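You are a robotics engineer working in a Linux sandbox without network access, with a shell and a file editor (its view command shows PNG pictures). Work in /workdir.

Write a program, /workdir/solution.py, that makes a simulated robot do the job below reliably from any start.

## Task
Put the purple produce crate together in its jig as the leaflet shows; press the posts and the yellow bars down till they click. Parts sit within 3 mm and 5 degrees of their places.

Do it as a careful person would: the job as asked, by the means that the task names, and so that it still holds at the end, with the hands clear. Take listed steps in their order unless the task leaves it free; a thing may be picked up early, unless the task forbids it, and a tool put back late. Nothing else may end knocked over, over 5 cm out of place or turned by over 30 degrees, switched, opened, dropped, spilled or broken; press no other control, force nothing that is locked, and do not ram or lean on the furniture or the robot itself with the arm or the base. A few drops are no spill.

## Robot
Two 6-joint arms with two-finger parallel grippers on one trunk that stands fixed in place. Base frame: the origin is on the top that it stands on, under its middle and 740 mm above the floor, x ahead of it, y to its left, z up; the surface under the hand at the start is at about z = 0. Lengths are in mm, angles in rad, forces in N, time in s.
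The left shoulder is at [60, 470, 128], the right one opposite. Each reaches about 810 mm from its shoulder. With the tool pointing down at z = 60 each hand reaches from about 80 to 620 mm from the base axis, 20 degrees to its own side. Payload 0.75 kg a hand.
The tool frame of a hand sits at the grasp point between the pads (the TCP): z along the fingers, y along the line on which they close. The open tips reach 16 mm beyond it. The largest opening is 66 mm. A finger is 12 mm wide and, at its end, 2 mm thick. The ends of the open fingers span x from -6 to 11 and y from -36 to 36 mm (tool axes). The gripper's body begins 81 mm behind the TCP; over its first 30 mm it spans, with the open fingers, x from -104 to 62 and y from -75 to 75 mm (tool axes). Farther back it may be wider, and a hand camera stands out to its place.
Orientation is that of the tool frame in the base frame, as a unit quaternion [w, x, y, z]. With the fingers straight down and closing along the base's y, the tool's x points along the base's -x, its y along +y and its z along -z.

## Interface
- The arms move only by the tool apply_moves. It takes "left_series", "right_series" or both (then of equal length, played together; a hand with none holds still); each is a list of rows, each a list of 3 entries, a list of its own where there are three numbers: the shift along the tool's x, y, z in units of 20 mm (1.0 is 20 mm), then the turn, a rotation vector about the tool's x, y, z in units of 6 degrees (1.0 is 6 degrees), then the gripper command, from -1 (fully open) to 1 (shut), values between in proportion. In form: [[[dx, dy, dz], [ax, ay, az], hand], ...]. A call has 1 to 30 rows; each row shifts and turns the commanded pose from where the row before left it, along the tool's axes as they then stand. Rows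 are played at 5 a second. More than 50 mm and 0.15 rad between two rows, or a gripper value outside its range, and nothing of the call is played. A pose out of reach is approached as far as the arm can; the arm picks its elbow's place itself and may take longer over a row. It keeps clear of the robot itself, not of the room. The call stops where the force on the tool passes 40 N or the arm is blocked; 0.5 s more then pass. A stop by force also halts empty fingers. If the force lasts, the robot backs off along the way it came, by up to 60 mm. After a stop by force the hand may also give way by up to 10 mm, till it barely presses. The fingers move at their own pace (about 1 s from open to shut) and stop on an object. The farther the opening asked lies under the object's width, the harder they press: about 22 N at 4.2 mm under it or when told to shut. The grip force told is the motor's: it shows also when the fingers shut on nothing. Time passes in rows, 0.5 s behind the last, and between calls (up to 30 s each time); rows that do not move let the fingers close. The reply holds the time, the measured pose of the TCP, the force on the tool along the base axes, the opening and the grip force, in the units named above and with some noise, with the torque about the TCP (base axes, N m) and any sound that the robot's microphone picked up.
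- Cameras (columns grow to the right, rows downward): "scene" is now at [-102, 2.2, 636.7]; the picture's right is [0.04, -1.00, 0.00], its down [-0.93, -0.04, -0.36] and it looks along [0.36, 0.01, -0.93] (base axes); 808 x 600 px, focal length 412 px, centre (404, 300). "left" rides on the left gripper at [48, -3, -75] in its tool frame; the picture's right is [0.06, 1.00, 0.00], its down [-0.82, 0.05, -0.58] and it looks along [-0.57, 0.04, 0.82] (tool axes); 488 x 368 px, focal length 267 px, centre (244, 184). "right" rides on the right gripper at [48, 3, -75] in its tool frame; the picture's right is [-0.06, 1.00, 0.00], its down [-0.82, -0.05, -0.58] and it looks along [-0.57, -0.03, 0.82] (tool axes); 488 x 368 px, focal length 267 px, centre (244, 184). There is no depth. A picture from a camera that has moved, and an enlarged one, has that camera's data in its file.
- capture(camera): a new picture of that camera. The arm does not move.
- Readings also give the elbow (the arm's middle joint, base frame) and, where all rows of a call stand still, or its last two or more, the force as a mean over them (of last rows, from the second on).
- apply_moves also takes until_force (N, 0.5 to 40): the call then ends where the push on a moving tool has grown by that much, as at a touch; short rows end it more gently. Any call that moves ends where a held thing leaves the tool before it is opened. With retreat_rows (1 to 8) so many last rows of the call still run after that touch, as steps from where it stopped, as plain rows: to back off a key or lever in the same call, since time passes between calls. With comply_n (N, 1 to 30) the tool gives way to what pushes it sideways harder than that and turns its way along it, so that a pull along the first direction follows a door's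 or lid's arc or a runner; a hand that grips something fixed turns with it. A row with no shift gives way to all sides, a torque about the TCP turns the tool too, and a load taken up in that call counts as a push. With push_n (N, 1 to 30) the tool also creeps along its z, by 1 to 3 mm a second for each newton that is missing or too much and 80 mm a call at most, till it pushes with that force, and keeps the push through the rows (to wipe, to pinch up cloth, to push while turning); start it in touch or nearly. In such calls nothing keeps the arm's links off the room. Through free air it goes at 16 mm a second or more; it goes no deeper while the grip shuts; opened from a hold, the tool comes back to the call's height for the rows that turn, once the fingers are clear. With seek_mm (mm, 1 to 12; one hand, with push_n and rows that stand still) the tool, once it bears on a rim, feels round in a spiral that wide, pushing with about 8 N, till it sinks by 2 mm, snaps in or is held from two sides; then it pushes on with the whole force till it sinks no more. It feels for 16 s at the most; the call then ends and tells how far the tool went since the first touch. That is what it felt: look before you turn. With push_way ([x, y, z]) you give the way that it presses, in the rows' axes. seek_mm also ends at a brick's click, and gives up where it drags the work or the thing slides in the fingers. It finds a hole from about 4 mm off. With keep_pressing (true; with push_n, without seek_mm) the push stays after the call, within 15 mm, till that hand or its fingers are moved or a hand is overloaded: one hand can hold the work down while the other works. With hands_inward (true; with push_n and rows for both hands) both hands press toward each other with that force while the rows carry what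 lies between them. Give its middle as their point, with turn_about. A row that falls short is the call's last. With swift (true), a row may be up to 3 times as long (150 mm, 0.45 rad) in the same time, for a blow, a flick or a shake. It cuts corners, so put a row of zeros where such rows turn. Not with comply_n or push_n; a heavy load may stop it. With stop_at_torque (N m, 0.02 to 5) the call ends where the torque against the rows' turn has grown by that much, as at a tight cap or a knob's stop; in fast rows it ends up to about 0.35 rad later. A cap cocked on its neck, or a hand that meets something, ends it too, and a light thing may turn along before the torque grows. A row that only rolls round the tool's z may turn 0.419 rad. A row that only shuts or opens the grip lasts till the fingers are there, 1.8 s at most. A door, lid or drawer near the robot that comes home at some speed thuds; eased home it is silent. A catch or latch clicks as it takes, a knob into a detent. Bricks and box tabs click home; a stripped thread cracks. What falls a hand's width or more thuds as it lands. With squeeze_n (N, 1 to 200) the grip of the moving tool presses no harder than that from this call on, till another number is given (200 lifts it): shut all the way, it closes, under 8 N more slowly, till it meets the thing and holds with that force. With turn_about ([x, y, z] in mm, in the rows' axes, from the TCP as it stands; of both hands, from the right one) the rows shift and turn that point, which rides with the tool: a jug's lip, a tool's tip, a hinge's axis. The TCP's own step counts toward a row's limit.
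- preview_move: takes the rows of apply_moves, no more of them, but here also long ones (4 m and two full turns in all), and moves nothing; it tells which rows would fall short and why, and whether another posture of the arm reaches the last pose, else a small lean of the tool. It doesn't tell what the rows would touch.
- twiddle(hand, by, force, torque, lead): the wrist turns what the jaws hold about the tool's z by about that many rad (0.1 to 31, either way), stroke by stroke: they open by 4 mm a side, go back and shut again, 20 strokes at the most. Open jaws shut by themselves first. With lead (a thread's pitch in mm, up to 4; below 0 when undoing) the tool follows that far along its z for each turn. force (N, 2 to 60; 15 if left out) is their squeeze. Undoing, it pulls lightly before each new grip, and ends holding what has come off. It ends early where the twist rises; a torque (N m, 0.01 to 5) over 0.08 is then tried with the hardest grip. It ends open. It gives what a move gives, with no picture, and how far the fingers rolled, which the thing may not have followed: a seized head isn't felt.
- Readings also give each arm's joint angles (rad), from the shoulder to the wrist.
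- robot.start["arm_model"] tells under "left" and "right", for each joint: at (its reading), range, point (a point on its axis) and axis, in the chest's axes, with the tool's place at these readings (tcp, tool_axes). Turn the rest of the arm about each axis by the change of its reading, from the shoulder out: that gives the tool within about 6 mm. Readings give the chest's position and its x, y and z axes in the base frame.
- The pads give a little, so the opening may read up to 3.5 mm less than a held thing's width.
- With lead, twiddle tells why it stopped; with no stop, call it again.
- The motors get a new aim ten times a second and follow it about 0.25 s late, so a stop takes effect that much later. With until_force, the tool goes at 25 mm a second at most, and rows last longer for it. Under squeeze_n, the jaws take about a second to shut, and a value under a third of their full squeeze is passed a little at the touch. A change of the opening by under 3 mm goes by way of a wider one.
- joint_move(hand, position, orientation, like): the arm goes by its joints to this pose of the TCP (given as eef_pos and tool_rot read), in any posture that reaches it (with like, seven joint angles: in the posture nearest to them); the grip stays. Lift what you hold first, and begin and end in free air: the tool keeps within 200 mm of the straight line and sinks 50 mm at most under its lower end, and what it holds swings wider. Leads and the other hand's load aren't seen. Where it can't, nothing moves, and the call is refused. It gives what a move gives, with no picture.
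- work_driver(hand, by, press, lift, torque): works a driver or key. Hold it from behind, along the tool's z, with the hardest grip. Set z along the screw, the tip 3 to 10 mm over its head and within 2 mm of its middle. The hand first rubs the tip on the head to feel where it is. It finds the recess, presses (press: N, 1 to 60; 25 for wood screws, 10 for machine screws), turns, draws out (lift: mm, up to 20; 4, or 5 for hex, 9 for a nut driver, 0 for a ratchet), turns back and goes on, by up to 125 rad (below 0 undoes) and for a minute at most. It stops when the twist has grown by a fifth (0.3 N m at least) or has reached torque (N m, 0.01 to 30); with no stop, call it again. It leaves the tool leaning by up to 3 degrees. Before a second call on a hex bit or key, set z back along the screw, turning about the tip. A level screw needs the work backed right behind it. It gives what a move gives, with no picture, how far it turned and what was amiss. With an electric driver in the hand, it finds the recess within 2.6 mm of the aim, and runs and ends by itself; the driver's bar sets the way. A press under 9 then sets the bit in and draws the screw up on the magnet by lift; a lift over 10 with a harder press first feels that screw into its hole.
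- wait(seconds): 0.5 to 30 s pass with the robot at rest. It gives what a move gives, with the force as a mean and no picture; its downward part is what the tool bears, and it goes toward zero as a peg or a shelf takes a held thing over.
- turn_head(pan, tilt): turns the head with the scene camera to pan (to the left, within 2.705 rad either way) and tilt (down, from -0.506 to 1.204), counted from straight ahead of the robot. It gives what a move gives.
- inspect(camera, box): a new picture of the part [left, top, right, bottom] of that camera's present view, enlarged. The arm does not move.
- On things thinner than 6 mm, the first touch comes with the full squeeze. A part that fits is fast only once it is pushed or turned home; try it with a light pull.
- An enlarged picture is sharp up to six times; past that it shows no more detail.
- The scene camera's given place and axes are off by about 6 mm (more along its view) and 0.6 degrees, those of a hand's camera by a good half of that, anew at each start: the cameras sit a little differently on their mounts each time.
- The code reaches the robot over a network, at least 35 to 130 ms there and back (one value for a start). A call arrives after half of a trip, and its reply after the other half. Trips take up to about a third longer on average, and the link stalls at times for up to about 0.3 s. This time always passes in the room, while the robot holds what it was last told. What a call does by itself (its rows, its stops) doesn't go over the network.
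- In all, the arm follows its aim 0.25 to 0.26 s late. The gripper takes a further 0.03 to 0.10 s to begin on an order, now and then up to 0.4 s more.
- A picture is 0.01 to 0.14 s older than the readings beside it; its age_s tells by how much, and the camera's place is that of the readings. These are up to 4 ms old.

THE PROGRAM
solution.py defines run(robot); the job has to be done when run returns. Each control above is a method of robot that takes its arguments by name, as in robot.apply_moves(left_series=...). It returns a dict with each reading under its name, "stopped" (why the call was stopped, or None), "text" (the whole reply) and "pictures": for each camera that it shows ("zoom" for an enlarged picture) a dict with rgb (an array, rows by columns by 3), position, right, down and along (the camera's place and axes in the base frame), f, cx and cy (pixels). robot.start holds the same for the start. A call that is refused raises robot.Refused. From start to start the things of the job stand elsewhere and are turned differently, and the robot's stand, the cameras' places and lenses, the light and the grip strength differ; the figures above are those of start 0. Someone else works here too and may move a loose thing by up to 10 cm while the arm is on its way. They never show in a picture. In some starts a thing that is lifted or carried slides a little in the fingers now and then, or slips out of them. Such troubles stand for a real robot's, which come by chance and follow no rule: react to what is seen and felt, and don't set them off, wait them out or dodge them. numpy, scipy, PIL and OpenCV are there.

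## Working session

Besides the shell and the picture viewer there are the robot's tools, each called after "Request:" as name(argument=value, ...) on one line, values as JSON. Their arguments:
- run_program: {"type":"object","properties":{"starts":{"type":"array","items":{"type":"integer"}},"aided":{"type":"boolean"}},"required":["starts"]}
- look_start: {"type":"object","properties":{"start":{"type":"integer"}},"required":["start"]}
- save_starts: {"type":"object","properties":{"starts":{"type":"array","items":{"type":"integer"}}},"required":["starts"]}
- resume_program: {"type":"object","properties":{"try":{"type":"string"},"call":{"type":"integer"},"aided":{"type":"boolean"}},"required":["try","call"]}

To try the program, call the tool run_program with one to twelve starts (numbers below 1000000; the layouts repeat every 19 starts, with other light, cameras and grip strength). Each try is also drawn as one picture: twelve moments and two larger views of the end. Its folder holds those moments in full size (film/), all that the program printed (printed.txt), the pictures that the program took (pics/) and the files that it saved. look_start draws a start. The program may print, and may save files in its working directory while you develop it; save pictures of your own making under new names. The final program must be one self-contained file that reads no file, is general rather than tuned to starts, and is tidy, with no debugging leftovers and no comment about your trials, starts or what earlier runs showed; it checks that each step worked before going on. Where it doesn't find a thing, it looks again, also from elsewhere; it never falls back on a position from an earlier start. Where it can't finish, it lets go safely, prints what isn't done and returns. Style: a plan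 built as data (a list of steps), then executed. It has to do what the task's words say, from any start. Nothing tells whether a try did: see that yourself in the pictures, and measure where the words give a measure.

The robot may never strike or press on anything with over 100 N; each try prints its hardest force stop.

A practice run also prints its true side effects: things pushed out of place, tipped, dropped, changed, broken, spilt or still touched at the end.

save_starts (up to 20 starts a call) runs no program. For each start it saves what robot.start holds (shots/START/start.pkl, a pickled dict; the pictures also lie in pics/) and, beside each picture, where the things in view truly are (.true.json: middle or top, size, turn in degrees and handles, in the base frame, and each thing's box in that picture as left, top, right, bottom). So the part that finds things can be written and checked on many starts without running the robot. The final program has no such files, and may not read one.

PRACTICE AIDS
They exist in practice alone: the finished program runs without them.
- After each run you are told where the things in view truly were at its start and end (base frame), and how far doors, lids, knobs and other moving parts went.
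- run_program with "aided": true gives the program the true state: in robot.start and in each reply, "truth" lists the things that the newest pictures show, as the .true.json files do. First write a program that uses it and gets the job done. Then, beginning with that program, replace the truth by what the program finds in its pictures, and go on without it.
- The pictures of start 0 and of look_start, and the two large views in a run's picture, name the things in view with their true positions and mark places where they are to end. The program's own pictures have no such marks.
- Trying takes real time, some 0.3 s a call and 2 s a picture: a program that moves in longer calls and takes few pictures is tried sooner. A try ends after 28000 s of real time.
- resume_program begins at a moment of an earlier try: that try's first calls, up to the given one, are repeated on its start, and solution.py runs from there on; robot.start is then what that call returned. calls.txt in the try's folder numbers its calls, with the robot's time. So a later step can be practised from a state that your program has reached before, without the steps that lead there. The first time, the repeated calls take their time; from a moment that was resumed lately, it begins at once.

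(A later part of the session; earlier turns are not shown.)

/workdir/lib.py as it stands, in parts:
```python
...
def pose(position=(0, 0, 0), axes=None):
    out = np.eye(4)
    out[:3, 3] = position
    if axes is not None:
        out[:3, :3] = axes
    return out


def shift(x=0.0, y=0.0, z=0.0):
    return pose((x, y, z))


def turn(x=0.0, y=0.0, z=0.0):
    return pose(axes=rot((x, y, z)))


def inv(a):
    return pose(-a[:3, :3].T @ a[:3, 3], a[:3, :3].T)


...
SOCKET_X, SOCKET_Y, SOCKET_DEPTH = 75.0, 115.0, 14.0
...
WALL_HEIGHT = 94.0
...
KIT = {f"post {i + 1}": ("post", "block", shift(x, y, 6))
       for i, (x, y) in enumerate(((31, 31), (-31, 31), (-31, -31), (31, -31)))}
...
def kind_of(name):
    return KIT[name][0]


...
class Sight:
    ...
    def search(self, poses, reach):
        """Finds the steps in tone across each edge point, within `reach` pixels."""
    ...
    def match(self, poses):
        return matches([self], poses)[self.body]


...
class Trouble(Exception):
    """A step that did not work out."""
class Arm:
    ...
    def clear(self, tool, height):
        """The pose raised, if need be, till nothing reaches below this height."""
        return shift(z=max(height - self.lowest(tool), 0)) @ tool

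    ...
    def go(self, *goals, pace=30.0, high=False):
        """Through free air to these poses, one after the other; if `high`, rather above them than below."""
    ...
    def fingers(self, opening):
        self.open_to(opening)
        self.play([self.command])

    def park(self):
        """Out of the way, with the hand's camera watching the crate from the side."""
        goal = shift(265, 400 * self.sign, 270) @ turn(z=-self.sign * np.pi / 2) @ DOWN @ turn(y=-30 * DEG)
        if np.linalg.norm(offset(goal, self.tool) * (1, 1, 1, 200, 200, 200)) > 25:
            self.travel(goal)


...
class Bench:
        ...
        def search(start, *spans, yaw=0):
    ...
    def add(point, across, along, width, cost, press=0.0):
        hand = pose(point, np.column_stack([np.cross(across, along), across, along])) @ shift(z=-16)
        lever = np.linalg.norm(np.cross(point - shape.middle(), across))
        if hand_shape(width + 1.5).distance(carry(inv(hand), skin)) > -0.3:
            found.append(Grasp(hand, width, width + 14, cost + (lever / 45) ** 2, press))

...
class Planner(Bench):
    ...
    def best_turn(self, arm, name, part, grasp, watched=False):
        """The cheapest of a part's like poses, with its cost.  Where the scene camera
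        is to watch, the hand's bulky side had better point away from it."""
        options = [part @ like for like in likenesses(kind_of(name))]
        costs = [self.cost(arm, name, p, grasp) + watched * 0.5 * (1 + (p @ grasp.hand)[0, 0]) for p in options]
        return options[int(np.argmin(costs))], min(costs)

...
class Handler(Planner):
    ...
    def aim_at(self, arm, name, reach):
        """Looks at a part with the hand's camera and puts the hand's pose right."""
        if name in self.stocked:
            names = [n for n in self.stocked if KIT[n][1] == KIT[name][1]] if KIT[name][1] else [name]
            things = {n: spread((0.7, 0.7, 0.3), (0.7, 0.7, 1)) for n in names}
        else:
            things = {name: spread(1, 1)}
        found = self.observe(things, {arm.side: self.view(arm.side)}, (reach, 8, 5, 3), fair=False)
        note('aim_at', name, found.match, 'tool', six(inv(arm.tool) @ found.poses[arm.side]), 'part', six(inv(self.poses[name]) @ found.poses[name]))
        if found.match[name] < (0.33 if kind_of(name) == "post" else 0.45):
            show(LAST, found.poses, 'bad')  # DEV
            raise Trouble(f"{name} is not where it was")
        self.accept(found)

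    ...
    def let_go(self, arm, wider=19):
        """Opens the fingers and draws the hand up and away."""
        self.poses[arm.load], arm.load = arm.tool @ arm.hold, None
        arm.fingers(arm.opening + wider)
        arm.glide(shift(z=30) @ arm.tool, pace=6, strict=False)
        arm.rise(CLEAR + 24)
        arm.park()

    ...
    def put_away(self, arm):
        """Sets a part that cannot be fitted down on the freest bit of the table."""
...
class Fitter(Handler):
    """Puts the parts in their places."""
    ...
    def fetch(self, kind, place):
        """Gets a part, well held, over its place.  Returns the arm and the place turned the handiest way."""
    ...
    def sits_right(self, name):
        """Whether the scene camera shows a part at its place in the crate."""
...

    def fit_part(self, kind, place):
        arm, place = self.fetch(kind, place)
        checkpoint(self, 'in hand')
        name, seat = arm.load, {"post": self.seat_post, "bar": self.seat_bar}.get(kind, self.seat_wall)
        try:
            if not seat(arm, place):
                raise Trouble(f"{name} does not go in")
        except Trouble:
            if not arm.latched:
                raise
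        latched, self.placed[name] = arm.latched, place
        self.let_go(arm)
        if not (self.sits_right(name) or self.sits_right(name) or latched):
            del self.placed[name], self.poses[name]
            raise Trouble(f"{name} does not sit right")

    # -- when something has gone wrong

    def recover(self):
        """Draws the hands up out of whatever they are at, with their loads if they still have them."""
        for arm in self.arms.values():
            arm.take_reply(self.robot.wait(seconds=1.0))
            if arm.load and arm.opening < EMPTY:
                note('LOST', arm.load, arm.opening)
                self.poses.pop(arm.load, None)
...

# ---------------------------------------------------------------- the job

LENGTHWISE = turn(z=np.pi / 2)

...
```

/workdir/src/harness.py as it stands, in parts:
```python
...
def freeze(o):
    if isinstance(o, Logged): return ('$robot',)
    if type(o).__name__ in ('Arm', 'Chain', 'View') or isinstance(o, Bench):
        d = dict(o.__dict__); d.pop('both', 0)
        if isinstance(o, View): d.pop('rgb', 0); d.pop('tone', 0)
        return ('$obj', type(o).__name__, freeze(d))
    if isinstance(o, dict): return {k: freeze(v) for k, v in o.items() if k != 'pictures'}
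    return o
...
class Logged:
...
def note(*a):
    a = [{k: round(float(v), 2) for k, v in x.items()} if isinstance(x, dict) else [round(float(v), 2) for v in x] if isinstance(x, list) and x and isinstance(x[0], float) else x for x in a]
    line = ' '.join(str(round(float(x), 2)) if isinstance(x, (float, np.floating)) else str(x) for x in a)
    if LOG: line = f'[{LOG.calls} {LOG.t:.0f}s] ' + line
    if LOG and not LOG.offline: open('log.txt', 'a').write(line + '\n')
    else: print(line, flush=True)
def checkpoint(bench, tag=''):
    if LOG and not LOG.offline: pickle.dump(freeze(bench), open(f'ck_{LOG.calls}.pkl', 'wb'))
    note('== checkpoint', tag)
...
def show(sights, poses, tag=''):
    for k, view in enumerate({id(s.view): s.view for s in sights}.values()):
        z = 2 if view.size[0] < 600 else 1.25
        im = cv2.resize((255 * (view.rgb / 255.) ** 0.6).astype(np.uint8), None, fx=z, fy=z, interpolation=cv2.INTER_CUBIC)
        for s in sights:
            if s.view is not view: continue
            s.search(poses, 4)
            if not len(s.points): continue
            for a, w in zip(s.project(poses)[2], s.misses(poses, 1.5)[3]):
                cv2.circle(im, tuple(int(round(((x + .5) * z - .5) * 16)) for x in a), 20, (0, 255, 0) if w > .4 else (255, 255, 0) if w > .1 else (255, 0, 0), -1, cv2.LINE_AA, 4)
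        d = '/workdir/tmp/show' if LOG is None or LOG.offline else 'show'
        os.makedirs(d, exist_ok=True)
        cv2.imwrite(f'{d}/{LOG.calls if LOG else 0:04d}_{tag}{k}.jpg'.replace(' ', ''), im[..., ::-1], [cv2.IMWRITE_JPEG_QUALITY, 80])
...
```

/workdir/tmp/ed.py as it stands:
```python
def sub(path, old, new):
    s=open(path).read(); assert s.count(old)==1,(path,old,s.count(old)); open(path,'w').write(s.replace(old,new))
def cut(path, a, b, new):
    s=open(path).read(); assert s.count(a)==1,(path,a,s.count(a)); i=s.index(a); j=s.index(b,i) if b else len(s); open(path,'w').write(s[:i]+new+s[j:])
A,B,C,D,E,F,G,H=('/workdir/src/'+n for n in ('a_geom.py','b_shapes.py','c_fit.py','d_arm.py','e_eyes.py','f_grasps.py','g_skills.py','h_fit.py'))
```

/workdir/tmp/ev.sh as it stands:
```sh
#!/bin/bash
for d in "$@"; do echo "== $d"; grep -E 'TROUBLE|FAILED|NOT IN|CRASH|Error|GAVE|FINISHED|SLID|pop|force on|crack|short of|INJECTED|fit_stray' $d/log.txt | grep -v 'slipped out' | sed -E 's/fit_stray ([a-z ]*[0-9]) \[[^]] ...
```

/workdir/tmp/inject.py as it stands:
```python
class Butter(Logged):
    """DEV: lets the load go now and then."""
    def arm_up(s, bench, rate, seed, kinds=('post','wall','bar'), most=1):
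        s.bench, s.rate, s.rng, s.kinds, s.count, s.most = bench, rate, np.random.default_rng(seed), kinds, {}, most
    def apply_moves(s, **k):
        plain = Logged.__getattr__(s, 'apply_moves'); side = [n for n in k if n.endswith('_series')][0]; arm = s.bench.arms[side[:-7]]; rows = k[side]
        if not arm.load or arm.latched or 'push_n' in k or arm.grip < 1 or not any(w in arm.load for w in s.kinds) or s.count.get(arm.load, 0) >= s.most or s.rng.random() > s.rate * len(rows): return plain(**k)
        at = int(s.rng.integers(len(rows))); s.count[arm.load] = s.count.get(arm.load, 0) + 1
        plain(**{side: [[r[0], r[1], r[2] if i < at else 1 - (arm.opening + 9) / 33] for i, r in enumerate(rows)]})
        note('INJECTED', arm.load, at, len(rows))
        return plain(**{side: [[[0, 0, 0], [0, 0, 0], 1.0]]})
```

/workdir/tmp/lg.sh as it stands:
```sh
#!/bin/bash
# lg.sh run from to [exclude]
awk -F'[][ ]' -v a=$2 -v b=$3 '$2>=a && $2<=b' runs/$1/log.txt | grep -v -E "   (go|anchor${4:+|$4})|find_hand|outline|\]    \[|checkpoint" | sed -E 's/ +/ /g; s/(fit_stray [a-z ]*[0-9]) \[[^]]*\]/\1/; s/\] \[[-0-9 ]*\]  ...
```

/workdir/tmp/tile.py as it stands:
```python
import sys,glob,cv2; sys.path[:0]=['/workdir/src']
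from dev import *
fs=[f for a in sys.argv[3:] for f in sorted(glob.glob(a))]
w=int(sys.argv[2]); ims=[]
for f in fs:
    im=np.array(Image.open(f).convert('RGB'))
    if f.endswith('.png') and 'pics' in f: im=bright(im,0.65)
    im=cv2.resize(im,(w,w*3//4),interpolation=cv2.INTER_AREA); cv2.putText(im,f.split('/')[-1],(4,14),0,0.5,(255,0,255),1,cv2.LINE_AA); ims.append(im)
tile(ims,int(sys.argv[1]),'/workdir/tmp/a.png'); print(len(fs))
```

```bash
cd /workdir; cat > tmp/e4.py <<'EOF'
import sys; sys.path.insert(0,'/workdir/tmp')
from ed import *
sub(G,'(0.33 if kind_of(name) == "post" else 0.45)','(0.45 if name in self.stocked else 0.33)')
cut(H,'''    def fit_part(self''','''    # -- when something''','''    def put_in(self, kind, place):
        """Fetches a part, seats it at its place and lets it go.  Returns its name."""
        arm, place = self.fetch(kind, place)
        checkpoint(self, 'in hand')
        name, seat = arm.load, {"post": self.seat_post, "bar": self.seat_bar}.get(kind, self.seat_wall)
        try:
            if not seat(arm, place):
                raise Trouble(f"{name} does not go in")
        except Trouble:
            if not arm.latched:
                raise
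        self.placed[name] = place
        self.let_go(arm)
        return name

    def fit_part(self, kind, place):
        """Fills a place.  A wall that sits badly is taken out again; what has clicked in stays."""
        there = [name for name, at in self.placed.items() if np.allclose(at[:3, 3], place[:3, 3])]
        name = there[0] if there else self.put_in(kind, place)
        if not (self.sits_right(name) or self.sits_right(name)) and "wall" in kind:
            del self.placed[name], self.poses[name]
            raise Trouble(f"{name} does not sit right")

    def check_crate(self):
        for arm in self.arms.values():
            arm.park()
        amiss = [name for name in self.placed if not self.sits_right(name)]
        if amiss:
            raise Trouble(", ".join(amiss) + " not seen to sit right")

''')
cut(H,'''

# ---------------------------------------------------------------- the job''',None,'''
    def give_up(self):
        """Leaves the hands empty and clear."""
        for arm in self.arms.values():
            if arm.load:
                self.put_away(arm)
            arm.fingers(66)


# ---------------------------------------------------------------- the job

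Step = namedtuple("Step", "label action arguments", defaults=[()])

LENGTHWISE = turn(z=np.pi / 2)

# The leaflet's steps; a part's place is given on the crate's floor, which comes lying in its jig.
PLAN = [
    Step("find the floor, the parts and the hands", Fitter.prepare),
    Step("press in the far left post", Fitter.fit_part, ("post", shift(SOCKET_X, SOCKET_Y, -SOCKET_DEPTH))),
    Step("press in the near left post", Fitter.fit_part, ("post", shift(-SOCKET_X, SOCKET_Y, -SOCKET_DEPTH))),
    Step("press in the far right post", Fitter.fit_part, ("post", shift(SOCKET_X, -SOCKET_Y, -SOCKET_DEPTH))),
    Step("press in the near right post", Fitter.fit_part, ("post", shift(-SOCKET_X, -SOCKET_Y, -SOCKET_DEPTH))),
    Step("slide in the far long wall", Fitter.fit_part, ("long wall", shift(SOCKET_X) @ LENGTHWISE)),
    Step("slide in the near long wall", Fitter.fit_part, ("long wall", shift(-SOCKET_X) @ LENGTHWISE)),
    Step("slide in the left short wall", Fitter.fit_part, ("short wall", shift(0, SOCKET_Y))),
    Step("slide in the right short wall", Fitter.fit_part, ("short wall", shift(0, -SOCKET_Y))),
    Step("press on the left bar", Fitter.fit_part, ("bar", shift(0, SOCKET_Y, WALL_HEIGHT))),
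    Step("press on the right bar", Fitter.fit_part, ("bar", shift(0, -SOCKET_Y, WALL_HEIGHT))),
    Step("check the whole crate", Fitter.check_crate),
]
ATTEMPTS = 8

RECOVER = Step("draw the hands back", Fitter.recover)
GIVE_UP = Step("put down what is held", Fitter.give_up)


def works(fitter, step):
    """Does a step once, and tells whether it worked."""
    try:
        note('#### STEP', step.label)
        step.action(fitter, *step.arguments)
    except Exception as trouble:
        note('TROUBLE', step.label, trouble if isinstance(trouble, (Trouble, fitter.robot.Refused)) else 'CRASH ' + traceback.format_exc())
        print(f"Could not {step.label}: {trouble}")
        return False
    checkpoint(fitter, step.label)
    return True


def carry_out(fitter, step):
    """Does a step, drawing back and trying again after any trouble."""
    for _ in range(ATTEMPTS):
        if works(fitter, step):
            return True
        works(fitter, RECOVER) or works(fitter, RECOVER)
    return False


def run(robot):
    fitter = Fitter(robot)
    for index, step in enumerate(PLAN):
        if not carry_out(fitter, step):
            note('GAVE UP')
            carry_out(fitter, GIVE_UP)
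            print("Not done: " + "; ".join(left.label for left in PLAN[index:]) + ".")
            return
    note('FINISHED')
    print("The crate is together.")
''')
EOF
python3 tmp/e4.py
cat > tmp/go.py <<'EOF'
def go_on(b, first=0, last=99):
    for step in PLAN[first:last+1]:
        if not carry_out(b, step): note('GAVE UP'); carry_out(b, GIVE_UP); return
    note('FINISHED')
EOF
cat > tmp/whole.py <<'EOF'
plain_run = run
def run(robot): plain_run(Logged(robot))
EOF
cat > tmp/stress.py <<'EOF'
def run(robot):
    r=Butter(robot); b=Fitter(r); r.arm_up(b, 1/330, int(time.time()))
    rng=r.rng; best=b.best_way; moved=set()
    def best_way(names, place):
        out=best(names, place); name=out[0]; group=KIT[name][1] or name
        if name in b.stocked and group not in moved and rng.random() < 0.06:
            moved.add(group); a=rng.uniform(0,6.3); d=rng.uniform(30,100); c=pose(b.poses[name][:3,3])
            m=shift(d*np.cos(a),d*np.sin(a))@c@turn(z=rng.uniform(-.3,.3))@inv(c)
            old=dict(b.poses)
            for n in [group]+[n for n in b.stocked if KIT[n][1]==group]: b.poses[n]=m@old[n]
            if b.best_turn(out[1],name,b.poses[name],out[2])[1]<4: note('INJECTED move',group,d)
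            else: b.poses=old
        return out
    b.best_way=best_way; global UNFREEZE
    go_on(b)
EOF
sed -i "s/d = dict(o.__dict__); d.pop('both', 0)/d = dict(o.__dict__); d.pop('both', 0); d.pop('best_way', 0)/" src/harness.py
cat > strip.py <<'EOF'
"""Makes the final program from src/ by dropping the development lines."""
import glob, re, sys, ast
lines = ''.join(open(f).read() for f in sorted(glob.glob('/workdir/src/[a-z]_*.py'))).split('\n')
keep = [l for l in lines if '# DEV' not in l and not re.match(r'\s*(note|show|checkpoint|laglog)\(', l)]
text = re.sub(r'\n{4,}', '\n\n\n', '\n'.join(keep))
text = re.sub(r'(?<!\n)\n\n(# -----)', r'\n\n\n\1', text).rstrip('\n') + '\n'
ast.parse(text)
assert not re.search(r'(?<![\w.])(show|checkpoint|laglog|six|LAST|traceback)\b(?! [a-z])', re.sub(r'""".*?"""|#.*', '', text)), 'leftover'
open(sys.argv[1], 'w').write(text)
EOF
python3 strip.py tmp/final.py; wc tmp/final.py; python3 -m pyflakes tmp/final.py 2>&1 | head; grep -n 'note(' tmp/final.py; ./build.sh tmp/go.py tmp/inject.py tmp/stress.py; sed -i 's/TROUBLE|FAILED/TROUBLE|FAILED/' tmp/ev.sh
```

```text
  2015  13100 104571 tmp/final.py
python3.13: No module named pyflakes
764:        self.note(start)
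777:    def note(self, reply):
880:            arm.note(reply)
```

Request:
run_program(starts=[2,3,5,6,7,8])

```text
start 2: the program ran to its end; ended at 442 s after 178 calls; force stops 7, the hardest at 54 N; side effects: none; picture: runs/027_start2/film.png
truly, at the start (base frame, mm): long crate wall middle [168.0, 368.0, 55.0], turned 15.0 degrees; long crate wall middle [180.0, 325.0, 55.0], turned 15.0 degrees; short crate wall middle [191.0, 283.0, 55.0], turned 15.0 degrees; short crate wall middle [202.0, 240.0, 55.0], turned 15.0 degrees; corner post middle [250.0, -265.0, 67.0], turned -116.0 degrees; corner post middle [306.0, -292.0, 67.0], turned -116.0 degrees; corner post middle [223.0, -321.0, 67.0], turned -116.0 degrees; corner post middle [279.0, -348.0, 67.0], turned -116.0 degrees; stacking bar middle [25.0, -269.0, 10.0], turned 7.0 degrees; stacking bar middle [124.0, -257.0, 10.0], turned -7.0 degrees; leaflet middle [502.0, 80.0, 133.0], turned -86.0 degrees; crate floor middle [199.0, 0.0, 14.0], turned -90.0 degrees; post block middle [265.0, -307.0, 10.0], turned -116.0 degrees; wall stand middle [184.0, 307.0, 15.0], turned -75.0 degrees
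truly, at the end (base frame, mm): long crate wall middle [168.0, 368.0, 55.0], turned 15.0 degrees; long crate wall middle [180.0, 325.0, 55.0], turned 15.0 degrees; short crate wall middle [191.0, 283.0, 55.0], turned 15.0 degrees; short crate wall middle [202.0, 240.0, 55.0], turned 15.0 degrees; corner post middle [303.0, 193.0, 16.0], turned -167.0 degrees; corner post middle [306.0, -292.0, 67.0], turned -116.0 degrees; corner post middle [223.0, -321.0, 67.0], turned -116.0 degrees; corner post middle [279.0, -348.0, 67.0], turned -116.0 degrees; stacking bar middle [25.0, -269.0, 10.0], turned 7.0 degrees; stacking bar middle [124.0, -257.0, 10.0], turned -7.0 degrees; wall stand middle [184.0, 307.0, 15.0], turned -75.0 degrees; post block middle [265.0, -307.0, 10.0], turned -116.0 degrees; leaflet middle [502.0, 80.0, 133.0], turned -86.0 degrees
Could not press in the far left post: post 2 slipped out of the left hand
Could not press in the far left post: stopped in row 9 (left hand): the force on the tool passed its limit at 50 N (the readings are from after the stop); the commanded pose is now the measured one
Could not press in the far left post: stopped in row 6 (left hand): the force on the tool passed its limit at 48 N (the readings are from after the stop); the commanded pose is now the measured one
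Could not press in the far left post: stopped in row 7 (left hand): the force on the tool passed its limit at 52 N (the readings are from after the stop); the commanded pose is now the measured one
Could not press in the far left post: stopped in row 7 (left hand): the force on the tool passed its limit at 44 N (the readings are from after the stop); the commanded pose is now the measured one
Could not press in the far left post: stopped in row 6 (left hand): the force on the tool passed its limit at 54 N (the readings are from after the stop); the commanded pose is now the measured one
Could not press in the far left post: stopped in row 6 (left hand): the force on the tool passed its limit at 53 N (the readings are from after the stop); the commanded pose is now the measured one
Could not press in the far left post: stopped in row 6 (left hand): the force on the tool passed its limit at 48 N (the readings are from after the stop); the commanded pose is now the measured one

start 3: the program ran to its end; ended at 952 s after 634 calls; force stops 0; side effects: none; picture: runs/027_start3/film.png
truly, at the start (base frame, mm): long crate wall middle [121.0, 333.0, 55.0], turned 11.0 degrees; long crate wall middle [129.0, 290.0, 55.0], turned 11.0 degrees; short crate wall middle [137.0, 247.0, 55.0], turned 11.0 degrees; short crate wall middle [145.0, 204.0, 55.0], turned 11.0 degrees; corner post middle [300.0, -251.0, 67.0], turned -95.0 degrees; corner post middle [362.0, -257.0, 67.0], turned -95.0 degrees; corner post middle [295.0, -313.0, 67.0], turned -95.0 degrees; corner post middle [356.0, -319.0, 67.0], turned -95.0 degrees; stacking bar middle [51.0, -173.0, 10.0], turned 5.0 degrees; stacking bar middle [193.0, -322.0, 10.0], turned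 -28.0 degrees; leaflet middle [466.0, 57.0, 133.0], turned -96.0 degrees; crate floor middle [199.0, 0.0, 14.0], turned -90.0 degrees; post block middle [328.0, -285.0, 10.0], turned -95.0 degrees; wall stand middle [133.0, 271.0, 15.0], turned -79.0 degrees
truly, at the end (base frame, mm): long crate wall middle [125.0, -1.0, 71.0], turned 90.0 degrees; long crate wall middle [275.0, -1.0, 71.0], turned -90.0 degrees; short crate wall middle [199.0, -115.0, 71.0], turned 0.0 degrees; short crate wall middle [200.0, 115.0, 71.0], turned 0.0 degrees; corner post middle [125.0, 115.0, 71.0], turned 90.0 degrees; corner post middle [275.0, -116.0, 71.0], turned 0.0 degrees; corner post middle [275.0, 114.0, 71.0], turned 90.0 degrees; corner post middle [125.0, -115.0, 71.0], turned -90.0 degrees; stacking bar middle [200.0, -115.0, 129.0], turned -90.0 degrees; stacking bar middle [200.0, 115.0, 129.0], turned 90.0 degrees; post block middle [328.0, -285.0, 10.0], turned -95.0 degrees; wall stand middle [132.0, 271.0, 15.0], turned -79.0 degrees; leaflet middle [466.0, 57.0, 133.0], turned -96.0 degrees
Could not press in the far right post: post 3 slipped out of the right hand
Could not press in the near right post: post 2 slipped out of the right hand
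Could not press on the right bar: bar 2 is not where it was
Could not check the whole crate: short wall 1 not seen to sit right
Could not check the whole crate: short wall 1 not seen to sit right
Could not check the whole crate: short wall 1 not seen to sit right
Could not check the whole crate: short wall 1 not seen to sit right
Could not check the whole crate: short wall 1 not seen to sit right
Could not check the whole crate: short wall 1 not seen to sit right
Could not check the whole crate: short wall 1 not seen to sit right
Could not check the whole crate: short wall 1 not seen to sit right

start 5: the program ran to its end; ended at 817 s after 483 calls; force stops 0; side effects: none; picture: runs/027_start5/film.png
truly, at the start (base frame, mm): long crate wall middle [110.0, 335.0, 55.0], turned -11.0 degrees; long crate wall middle [102.0, 291.0, 55.0], turned -11.0 degrees; short crate wall middle [94.0, 248.0, 55.0], turned -11.0 degrees; short crate wall middle [86.0, 205.0, 55.0], turned -11.0 degrees; corner post middle [186.0, -265.0, 67.0], turned -83.0 degrees; corner post middle [247.0, -257.0, 67.0], turned -83.0 degrees; corner post middle [194.0, -326.0, 67.0], turned -83.0 degrees; corner post middle [255.0, -318.0, 67.0], turned -83.0 degrees; stacking bar middle [13.0, -296.0, 10.0], turned 16.0 degrees; stacking bar middle [99.0, -252.0, 10.0], turned -10.0 degrees; crate floor middle [199.0, 0.0, 14.0], turned -90.0 degrees; leaflet middle [447.0, 122.0, 133.0], turned -90.0 degrees; post block middle [220.0, -292.0, 10.0], turned -83.0 degrees; wall stand middle [99.0, 272.0, 15.0], turned -101.0 degrees
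truly, at the end (base frame, mm): long crate wall middle [124.0, 0.0, 71.0], turned 90.0 degrees; long crate wall middle [274.0, -2.0, 71.0], turned -90.0 degrees; short crate wall middle [198.0, -116.0, 71.0], turned 0.0 degrees; short crate wall middle [199.0, 114.0, 71.0], turned 0.0 degrees; corner post middle [124.0, -116.0, 71.0], turned 178.0 degrees; corner post middle [274.0, -116.0, 71.0], turned -90.0 degrees; corner post middle [124.0, 114.0, 71.0], turned 0.0 degrees; corner post middle [274.0, 114.0, 71.0], turned 89.0 degrees; stacking bar middle [199.0, 114.0, 129.0], turned -90.0 degrees; stacking bar middle [199.0, -116.0, 129.0], turned -90.0 degrees; post block middle [220.0, -292.0, 10.0], turned -83.0 degrees; wall stand middle [99.0, 273.0, 15.0], turned -101.0 degrees; leaflet middle [447.0, 122.0, 133.0], turned -90.0 degrees

start 6: the program ran to its end; ended at 902 s after 513 calls; force stops 0; side effects: none; picture: runs/027_start6/film.png
truly, at the start (base frame, mm): long crate wall middle [213.0, 326.0, 55.0], turned 4.0 degrees; long crate wall middle [217.0, 282.0, 55.0], turned 4.0 degrees; short crate wall middle [220.0, 238.0, 55.0], turned 4.0 degrees; short crate wall middle [224.0, 195.0, 55.0], turned 4.0 degrees; corner post middle [203.0, -187.0, 67.0], turned -91.0 degrees; corner post middle [265.0, -188.0, 67.0], turned -91.0 degrees; corner post middle [202.0, -249.0, 67.0], turned -91.0 degrees; corner post middle [264.0, -250.0, 67.0], turned -91.0 degrees; stacking bar middle [24.0, -272.0, 10.0], turned 12.0 degrees; stacking bar middle [117.0, -282.0, 10.0], turned -16.0 degrees; post block middle [234.0, -218.0, 10.0], turned -91.0 degrees; crate floor middle [199.0, 0.0, 14.0], turned -90.0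 degrees; leaflet middle [515.0, 32.0, 133.0], turned -86.0 degrees; wall stand middle [218.0, 263.0, 15.0], turned -86.0 degrees
truly, at the end (base frame, mm): long crate wall middle [125.0, 0.0, 71.0], turned -90.0 degrees; long crate wall middle [275.0, -1.0, 71.0], turned -90.0 degrees; short crate wall middle [200.0, -115.0, 71.0], turned -180.0 degrees; short crate wall middle [199.0, 114.0, 71.0], turned 0.0 degrees; corner post middle [275.0, 115.0, 71.0], turned -1.0 degrees; corner post middle [275.0, -115.0, 71.0], turned 180.0 degrees; corner post middle [125.0, 115.0, 71.0], turned 90.0 degrees; corner post middle [125.0, -115.0, 71.0], turned 179.0 degrees; stacking bar middle [200.0, -115.0, 129.0], turned -90.0 degrees; stacking bar middle [200.0, 115.0, 129.0], turned 90.0 degrees; wall stand middle [218.0, 263.0, 15.0], turned -86.0 degrees; post block middle [234.0, -218.0, 10.0], turned -91.0 degrees
Could not slide in the right short wall: short wall 2 slipped out of the left hand

start 7: the program ran to its end; ended at 877 s after 599 calls; force stops 0; side effects: none; picture: runs/027_start7/film.png
truly, at the start (base frame, mm): long crate wall middle [205.0, 360.0, 55.0], turned 36.0 degrees; long crate wall middle [231.0, 324.0, 55.0], turned 36.0 degrees; short crate wall middle [257.0, 289.0, 55.0], turned 36.0 degrees; short crate wall middle [283.0, 253.0, 55.0], turned 36.0 degrees; corner post middle [223.0, -249.0, 67.0], turned -61.0 degrees; corner post middle [277.0, -218.0, 67.0], turned -61.0 degrees; corner post middle [254.0, -303.0, 67.0], turned -61.0 degrees; corner post middle [308.0, -272.0, 67.0], turned -61.0 degrees; stacking bar middle [33.0, -225.0, 10.0], turned 5.0 degrees; stacking bar middle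 [132.0, -273.0, 10.0], turned -8.0 degrees; post block middle [266.0, -261.0, 10.0], turned -61.0 degrees; leaflet middle [481.0, 54.0, 133.0], turned -82.0 degrees; crate floor middle [199.0, 0.0, 14.0], turned -90.0 degrees; wall stand middle [242.0, 309.0, 15.0], turned -54.0 degrees
truly, at the end (base frame, mm): long crate wall middle [124.0, 0.0, 71.0], turned 90.0 degrees; long crate wall middle [274.0, 0.0, 71.0], turned 90.0 degrees; short crate wall middle [198.0, -115.0, 71.0], turned 0.0 degrees; short crate wall middle [199.0, 115.0, 71.0], turned 0.0 degrees; corner post middle [124.0, -115.0, 71.0], turned -90.0 degrees; corner post middle [274.0, -114.0, 71.0], turned -90.0 degrees; corner post middle [123.0, 115.0, 71.0], turned 0.0 degrees; corner post middle [273.0, 116.0, 71.0], turned 90.0 degrees; stacking bar middle [198.0, 115.0, 129.0], turned -90.0 degrees; stacking bar middle [199.0, -115.0, 129.0], turned -90.0 degrees; wall stand middle [242.0, 309.0, 15.0], turned -54.0 degrees; post block middle [266.0, -261.0, 10.0], turned -61.0 degrees
Could not slide in the left short wall: short wall 1 slipped out of the left hand
Could not check the whole crate: short wall 1 not seen to sit right
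Could not check the whole crate: short wall 1 not seen to sit right
Could not check the whole crate: short wall 1 not seen to sit right
Could not check the whole crate: short wall 1 not seen to sit right
Could not check the whole crate: short wall 1 not seen to sit right
Could not check the whole crate: short wall 1 not seen to sit right
Could not check the whole crate: short wall 1 not seen to sit right
Could not check the whole crate: short wall 1 not seen to sit right

start 8: the program ran to its end; ended at 1212 s after 656 calls; force stops 0; side effects: none; picture: runs/027_start8/film.png
truly, at the start (base frame, mm): long crate wall middle [113.0, 333.0, 55.0], turned 2.0 degrees; long crate wall middle [115.0, 289.0, 55.0], turned 2.0 degrees; short crate wall middle [117.0, 245.0, 55.0], turned 2.0 degrees; short crate wall middle [119.0, 201.0, 55.0], turned 2.0 degrees; corner post middle [176.0, -286.0, 67.0], turned -90.0 degrees; corner post middle [238.0, -286.0, 67.0], turned -90.0 degrees; corner post middle [176.0, -348.0, 67.0], turned -90.0 degrees; corner post middle [238.0, -348.0, 67.0], turned -90.0 degrees; stacking bar middle [22.0, -258.0, 10.0], turned -7.0 degrees; stacking bar middle [89.0, -304.0, 10.0], turned 3.0 degrees; crate floor middle [199.0, 0.0, 14.0], turned -90.0 degrees; leaflet middle [468.0, -82.0, 133.0], turned -98.0 degrees; post block middle [207.0, -317.0, 10.0], turned -90.0 degrees; wall stand middle [116.0, 270.0, 15.0], turned -88.0 degrees
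truly, at the end (base frame, mm): long crate wall middle [123.0, 1.0, 78.0], turned 90.0 degrees; long crate wall middle [273.0, 0.0, 72.0], turned -90.0 degrees; short crate wall middle [198.0, -114.0, 75.0], turned 0.0 degrees; short crate wall middle [198.0, 115.0, 75.0], turned 0.0 degrees; corner post middle [123.0, 116.0, 78.0], turned -180.0 degrees; corner post middle [273.0, 115.0, 72.0], turned 0.0 degrees; corner post middle [273.0, -115.0, 72.0], turned -90.0 degrees; corner post middle [122.0, -114.0, 78.0], turned -91.0 degrees; stacking bar middle [26.0, -97.0, 10.0], turned 161.0 degrees; stacking bar middle [88.0, -304.0, 10.0], turned 3.0 degrees; post block middle [207.0, -317.0, 10.0], turned -90.0 degrees; wall stand middle [116.0, 270.0, 15.0], turned -88.0 degrees; leaflet middle [468.0, -82.0, 133.0], turned -98.0 degrees
Could not press in the far left post: post 4 slipped out of the right hand
Could not slide in the near long wall: long wall 2 slipped out of the left hand
Could not slide in the left short wall: short wall 1 slipped out of the left hand
Could not slide in the right short wall: short wall 2 slipped out of the right hand
Could not slide in the right short wall: something is in the left hand's way
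Could not press on the left bar: bar 2 slipped out of the right hand
Could not press on the left bar: bar 2 is not seen in the hand
Could not press on the left bar: bar 2 is not seen in the hand
Could not press on the left bar: bar 2 is not seen in the hand
Could not press on the left bar: bar 2 is not seen in the hand
Could not press on the left bar: bar 2 is not seen in the hand
Could not press on the left bar: bar 2 is not seen in the hand
Could not press on the left bar: bar 2 is not seen in the hand
```

```bash
cd /workdir; tmp/ev.sh runs/027* | grep -v SLID | cut -c1-130
```

```text
== runs/027_start2
[79 142s] INJECTED post 2 2 9
[93 161s] stray post 2 0.73 [ 308.54 195.55 16.17 -16.92 -107.8 -100.67]
[98 191s] said stops so far: 1, the hardest at 50 N | stopped in row 9 (left hand): the force on the tool passed its limit at 50 N
[98 191s] TROUBLE press in the far left post stopped in row 9 (left hand): the force on the tool passed its limit at 50 N (the rea
[110 231s] said stops so far: 2, the hardest at 50 N | stopped in row 6 (left hand): the force on the tool passed its limit at 48 
[110 231s] TROUBLE press in the far left post stopped in row 6 (left hand): the force on the tool passed its limit at 48 N (the re
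[122 270s] said stops so far: 3, the hardest at 52 N | stopped in row 7 (left hand): the force on the tool passed its limit at 52 
[122 270s] TROUBLE press in the far left post stopped in row 7 (left hand): the force on the tool passed its limit at 52 N (the re
[134 309s] said stops so far: 4, the hardest at 52 N | stopped in row 7 (left hand): the force on the tool passed its limit at 44 
[134 309s] TROUBLE press in the far left post stopped in row 7 (left hand): the force on the tool passed its limit at 44 N (the re
[146 347s] said stops so far: 5, the hardest at 54 N | stopped in row 6 (left hand): the force on the tool passed its limit at 54 
[146 347s] TROUBLE press in the far left post stopped in row 6 (left hand): the force on the tool passed its limit at 54 N (the re
[158 385s] said stops so far: 6, the hardest at 54 N | stopped in row 6 (left hand): the force on the tool passed its limit at 53 
[158 385s] TROUBLE press in the far left post stopped in row 6 (left hand): the force on the tool passed its limit at 53 N (the re
[170 424s] said stops so far: 7, the hardest at 54 N | stopped in row 6 (left hand): the force on the tool passed its limit at 48 
[170 424s] TROUBLE press in the far left post stopped in row 6 (left hand): the force on the tool passed its limit at 48 N (the re
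[176 440s] GAVE UP
== runs/027_start3
[108 186s] INJECTED post 4 1 7
[156 270s] INJECTED post 3 3 6
[168 282s] stray post 3 0.71 [ 287.12 -127.58 85.46 -0.04 0.03 101.35]
[207 360s] INJECTED post 2 0 11
[219 373s] stray post 2 0.33 [ 356.85 -578.51 110.5 -38.75 -13.07 35.25]
[222 373s] stray post 2 0.15 [ 104.26 -389.5 42.29 71. -156.29 52.45]
[225 373s] stray post 2 0.62 [ 362.48 -315.09 66.92 0.27 0.27 -4.7 ]
[501 849s] TROUBLE press on the right bar bar 2 is not where it was
[546 909s] TROUBLE check the whole crate short wall 1 not seen to sit right
[558 914s] TROUBLE check the whole crate short wall 1 not seen to sit right
[570 919s] TROUBLE check the whole crate short wall 1 not seen to sit right
[582 924s] TROUBLE check the whole crate short wall 1 not seen to sit right
[594 929s] TROUBLE check the whole crate short wall 1 not seen to sit right
[606 934s] TROUBLE check the whole crate short wall 1 not seen to sit right
[618 940s] TROUBLE check the whole crate short wall 1 not seen to sit right
[630 945s] TROUBLE check the whole crate short wall 1 not seen to sit right
[632 950s] GAVE UP
== runs/027_start5
[82 144s] INJECTED post 3 5 8
[483 814s] FINISHED
== runs/027_start6
[340 603s] INJECTED short wall 2 12 30
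[353 618s] stray short wall 2 0.8 [289.79 430.56 2.18 -69.92 -63.77 66.68]
[495 884s] INJECTED bar 2 1 9
[513 899s] FINISHED
== runs/027_start7
[80 136s] INJECTED post 4 4 7
[306 494s] INJECTED short wall 1 2 8
[318 508s] stray short wall 1 0.73 [199.93 113.11 71.29 0.49 -0.45 -0.56]
[511 835s] TROUBLE check the whole crate short wall 1 not seen to sit right
[523 840s] TROUBLE check the whole crate short wall 1 not seen to sit right
[535 845s] TROUBLE check the whole crate short wall 1 not seen to sit right
[547 850s] TROUBLE check the whole crate short wall 1 not seen to sit right
[559 855s] TROUBLE check the whole crate short wall 1 not seen to sit right
[571 860s] TROUBLE check the whole crate short wall 1 not seen to sit right
[583 865s] TROUBLE check the whole crate short wall 1 not seen to sit right
[595 870s] TROUBLE check the whole crate short wall 1 not seen to sit right
[597 875s] GAVE UP
== runs/027_start8
[47 87s] INJECTED post 4 5 14
[59 98s] stray post 4 0.66 [ 141.42 -217.59 12.3 -29.9 -110.44 110.62]
[110 199s] NOT IN STOCK {'post 1': 0.0, 'post 2': 0.0, 'post 3': 0.0}
[119 205s] stray post 1 0.66 [ 183.24 -314.95 64.88 27.81 0.2 0.5 ]
[299 519s] stray long wall 2 0.7 [119.29 330.82 53.17 3.3 0.1 2.44]
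[356 617s] INJECTED short wall 1 5 7
[368 630s] stray short wall 1 0.72 [ 202.36 111.11 71.03 -0.08 0.46 -179.69]
[440 774s] INJECTED short wall 2 9 13
[453 789s] stray short wall 2 0.73 [202.75 -76.41 60.95 130.09 45.84 18.09]
[460 825s] TROUBLE slide in the right short wall something is in the left hand's way
[476 843s] stray short wall 2 0.62 [203.33 -61.4 26.95 78. 47.35 49.21]
[489 880s] said heard: pop
[569 1029s] INJECTED bar 2 2 20
[581 1041s] stray bar 2 0.64 [ 43.2 -232.65 11.79 120.13 131.63 8.48]
[594 1097s] TROUBLE press on the left bar bar 2 is not seen in the hand
[602 1110s] TROUBLE press on the left bar bar 2 is not seen in the hand
[610 1124s] TROUBLE press on the left bar bar 2 is not seen in the hand
[618 1138s] TROUBLE press on the left bar bar 2 is not seen in the hand
[626 1152s] TROUBLE press on the left bar bar 2 is not seen in the hand
[634 1165s] TROUBLE press on the left bar bar 2 is not seen in the hand
[642 1179s] TROUBLE press on the left bar bar 2 is not seen in the hand
[646 1189s] GAVE UP
```

```bash
cd /workdir; tmp/lg.sh 027_start2 93 110 | cut -c1-140; echo; tmp/lg.sh 027_start3 492 512 'glide|settle' | cut -c1-150;  python3 tmp/tile.py 3 600 runs/027_start2/show/0093_stray0.jpg runs/027_start2/show/0096_ok0.jpg runs/027_start2/film/$(ls runs/027_start2/film | sed -n 7p) runs/027_start3/show/0501_bad0.jpg runs/027_start3/show/054[0-6]_inspect0.jpg | head -5
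```

```text
[93 161s] fit_stray post 2 0.73 [ 308.54 195.55 16.17 -16.92 -107.8 -100.67]
[93 161s] best_way post 2 left 64.95 [-3. 0. 18. 0. 90. 0.] 24
[96 187s] aim_at post 2 {'post 2': 0.93} tool [ 0.8 0.46 0.07 -0.01 0.14 -0.02] part [-0.05 -0.12 -0.23 -0.09 -0.05 -0.01]
[97 189s] glide [ -3.44 2.42 -10.65] [-0.6 -0.76 0.48] F[-7.5 3.7 15.5]
[98 191s] said stops so far: 1, the hardest at 50 N | stopped in row 9 (left hand): the force on the tool passed its limit at 50 N (the read
[98 191s] glide [-12.94 5.77 -43.62] [-1.29 -3.87 1.2 ] F[0.4 1.5 1.5]
[98 191s] TROUBLE press in the far left post stopped in row 9 (left hand): the force on the tool passed its limit at 50 N (the readings are 
[98 191s] #### STEP draw the hands back
[104 207s] #### STEP press in the far left post
[105 207s] rested post 2 {'post 2': 0.73} [ 0.16 0.05 0.01 -0. 0.32 0.36]
[105 207s] best_way post 2 left 62.05 [-3. 0. 18. 0. 90. 0.] 24
[108 227s] aim_at post 2 {'post 2': 0.94} tool [ 0.34 0.32 -0.33 -0.03 0.06 0.01] part [-0.11 -0.11 -0.12 -0. -0.08 -0. ]
[109 229s] glide [-0.05 3.47 -7.29] [-0.55 -0.26 0.16] F[-6.8 5.1 16.9]
[110 231s] said stops so far: 2, the hardest at 50 N | stopped in row 6 (left hand): the force on the tool passed its limit at 48 N (the rea
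[110 231s] glide [ 0.44 3.84 -42.79] [-0.53 -0.71 -0.37] F[-0.3 0.9 0.3]
[110 231s] TROUBLE press in the far left post stopped in row 6 (left hand): the force on the tool passed its limit at 48 N (the readings are
[110 231s] #### STEP draw the hands back

[496 841s] inspect bar 1 {'bar 1': 0.85, 'floor': 0.86} [0.42 0.34 0.3 1.27 0.1 0.07]
[496 841s] #### STEP press on the right bar
[498 841s] find_bar 0.75 [ 56.88 -174.24 -0. 0. -0. 95.36]
[498 841s] best_way bar 2 right 0.13 [ 0. 0. 3.03 0. -8. 0. ] 28
[501 849s] aim_at bar 2 {'bar 2': 0.1} tool [-0.05 0.83 -0.12 -0.11 -0.02 -0.05] part [-0. -0.17 -0. 0.03 0.01 -0.25]
[501 849s] TROUBLE press on the right bar bar 2 is not where it was
[501 849s] #### STEP draw the hands back
[506 861s] #### STEP press on the right bar
[508 861s] find_bar 0.76 [ 13.01 -242.54 -0. 0. -0.01 94.29]
[508 861s] best_way bar 2 right 0.02 [0. 0. 2.5 0. 0. 0. ] 28
[511 869s] aim_at bar 2 {'bar 2': 0.71} tool [ 0.02 0.68 0.38 -0.05 0.04 0.04] part [ 0.01 -0.13 0.01 0.08 -0.07 0.14]
11
```

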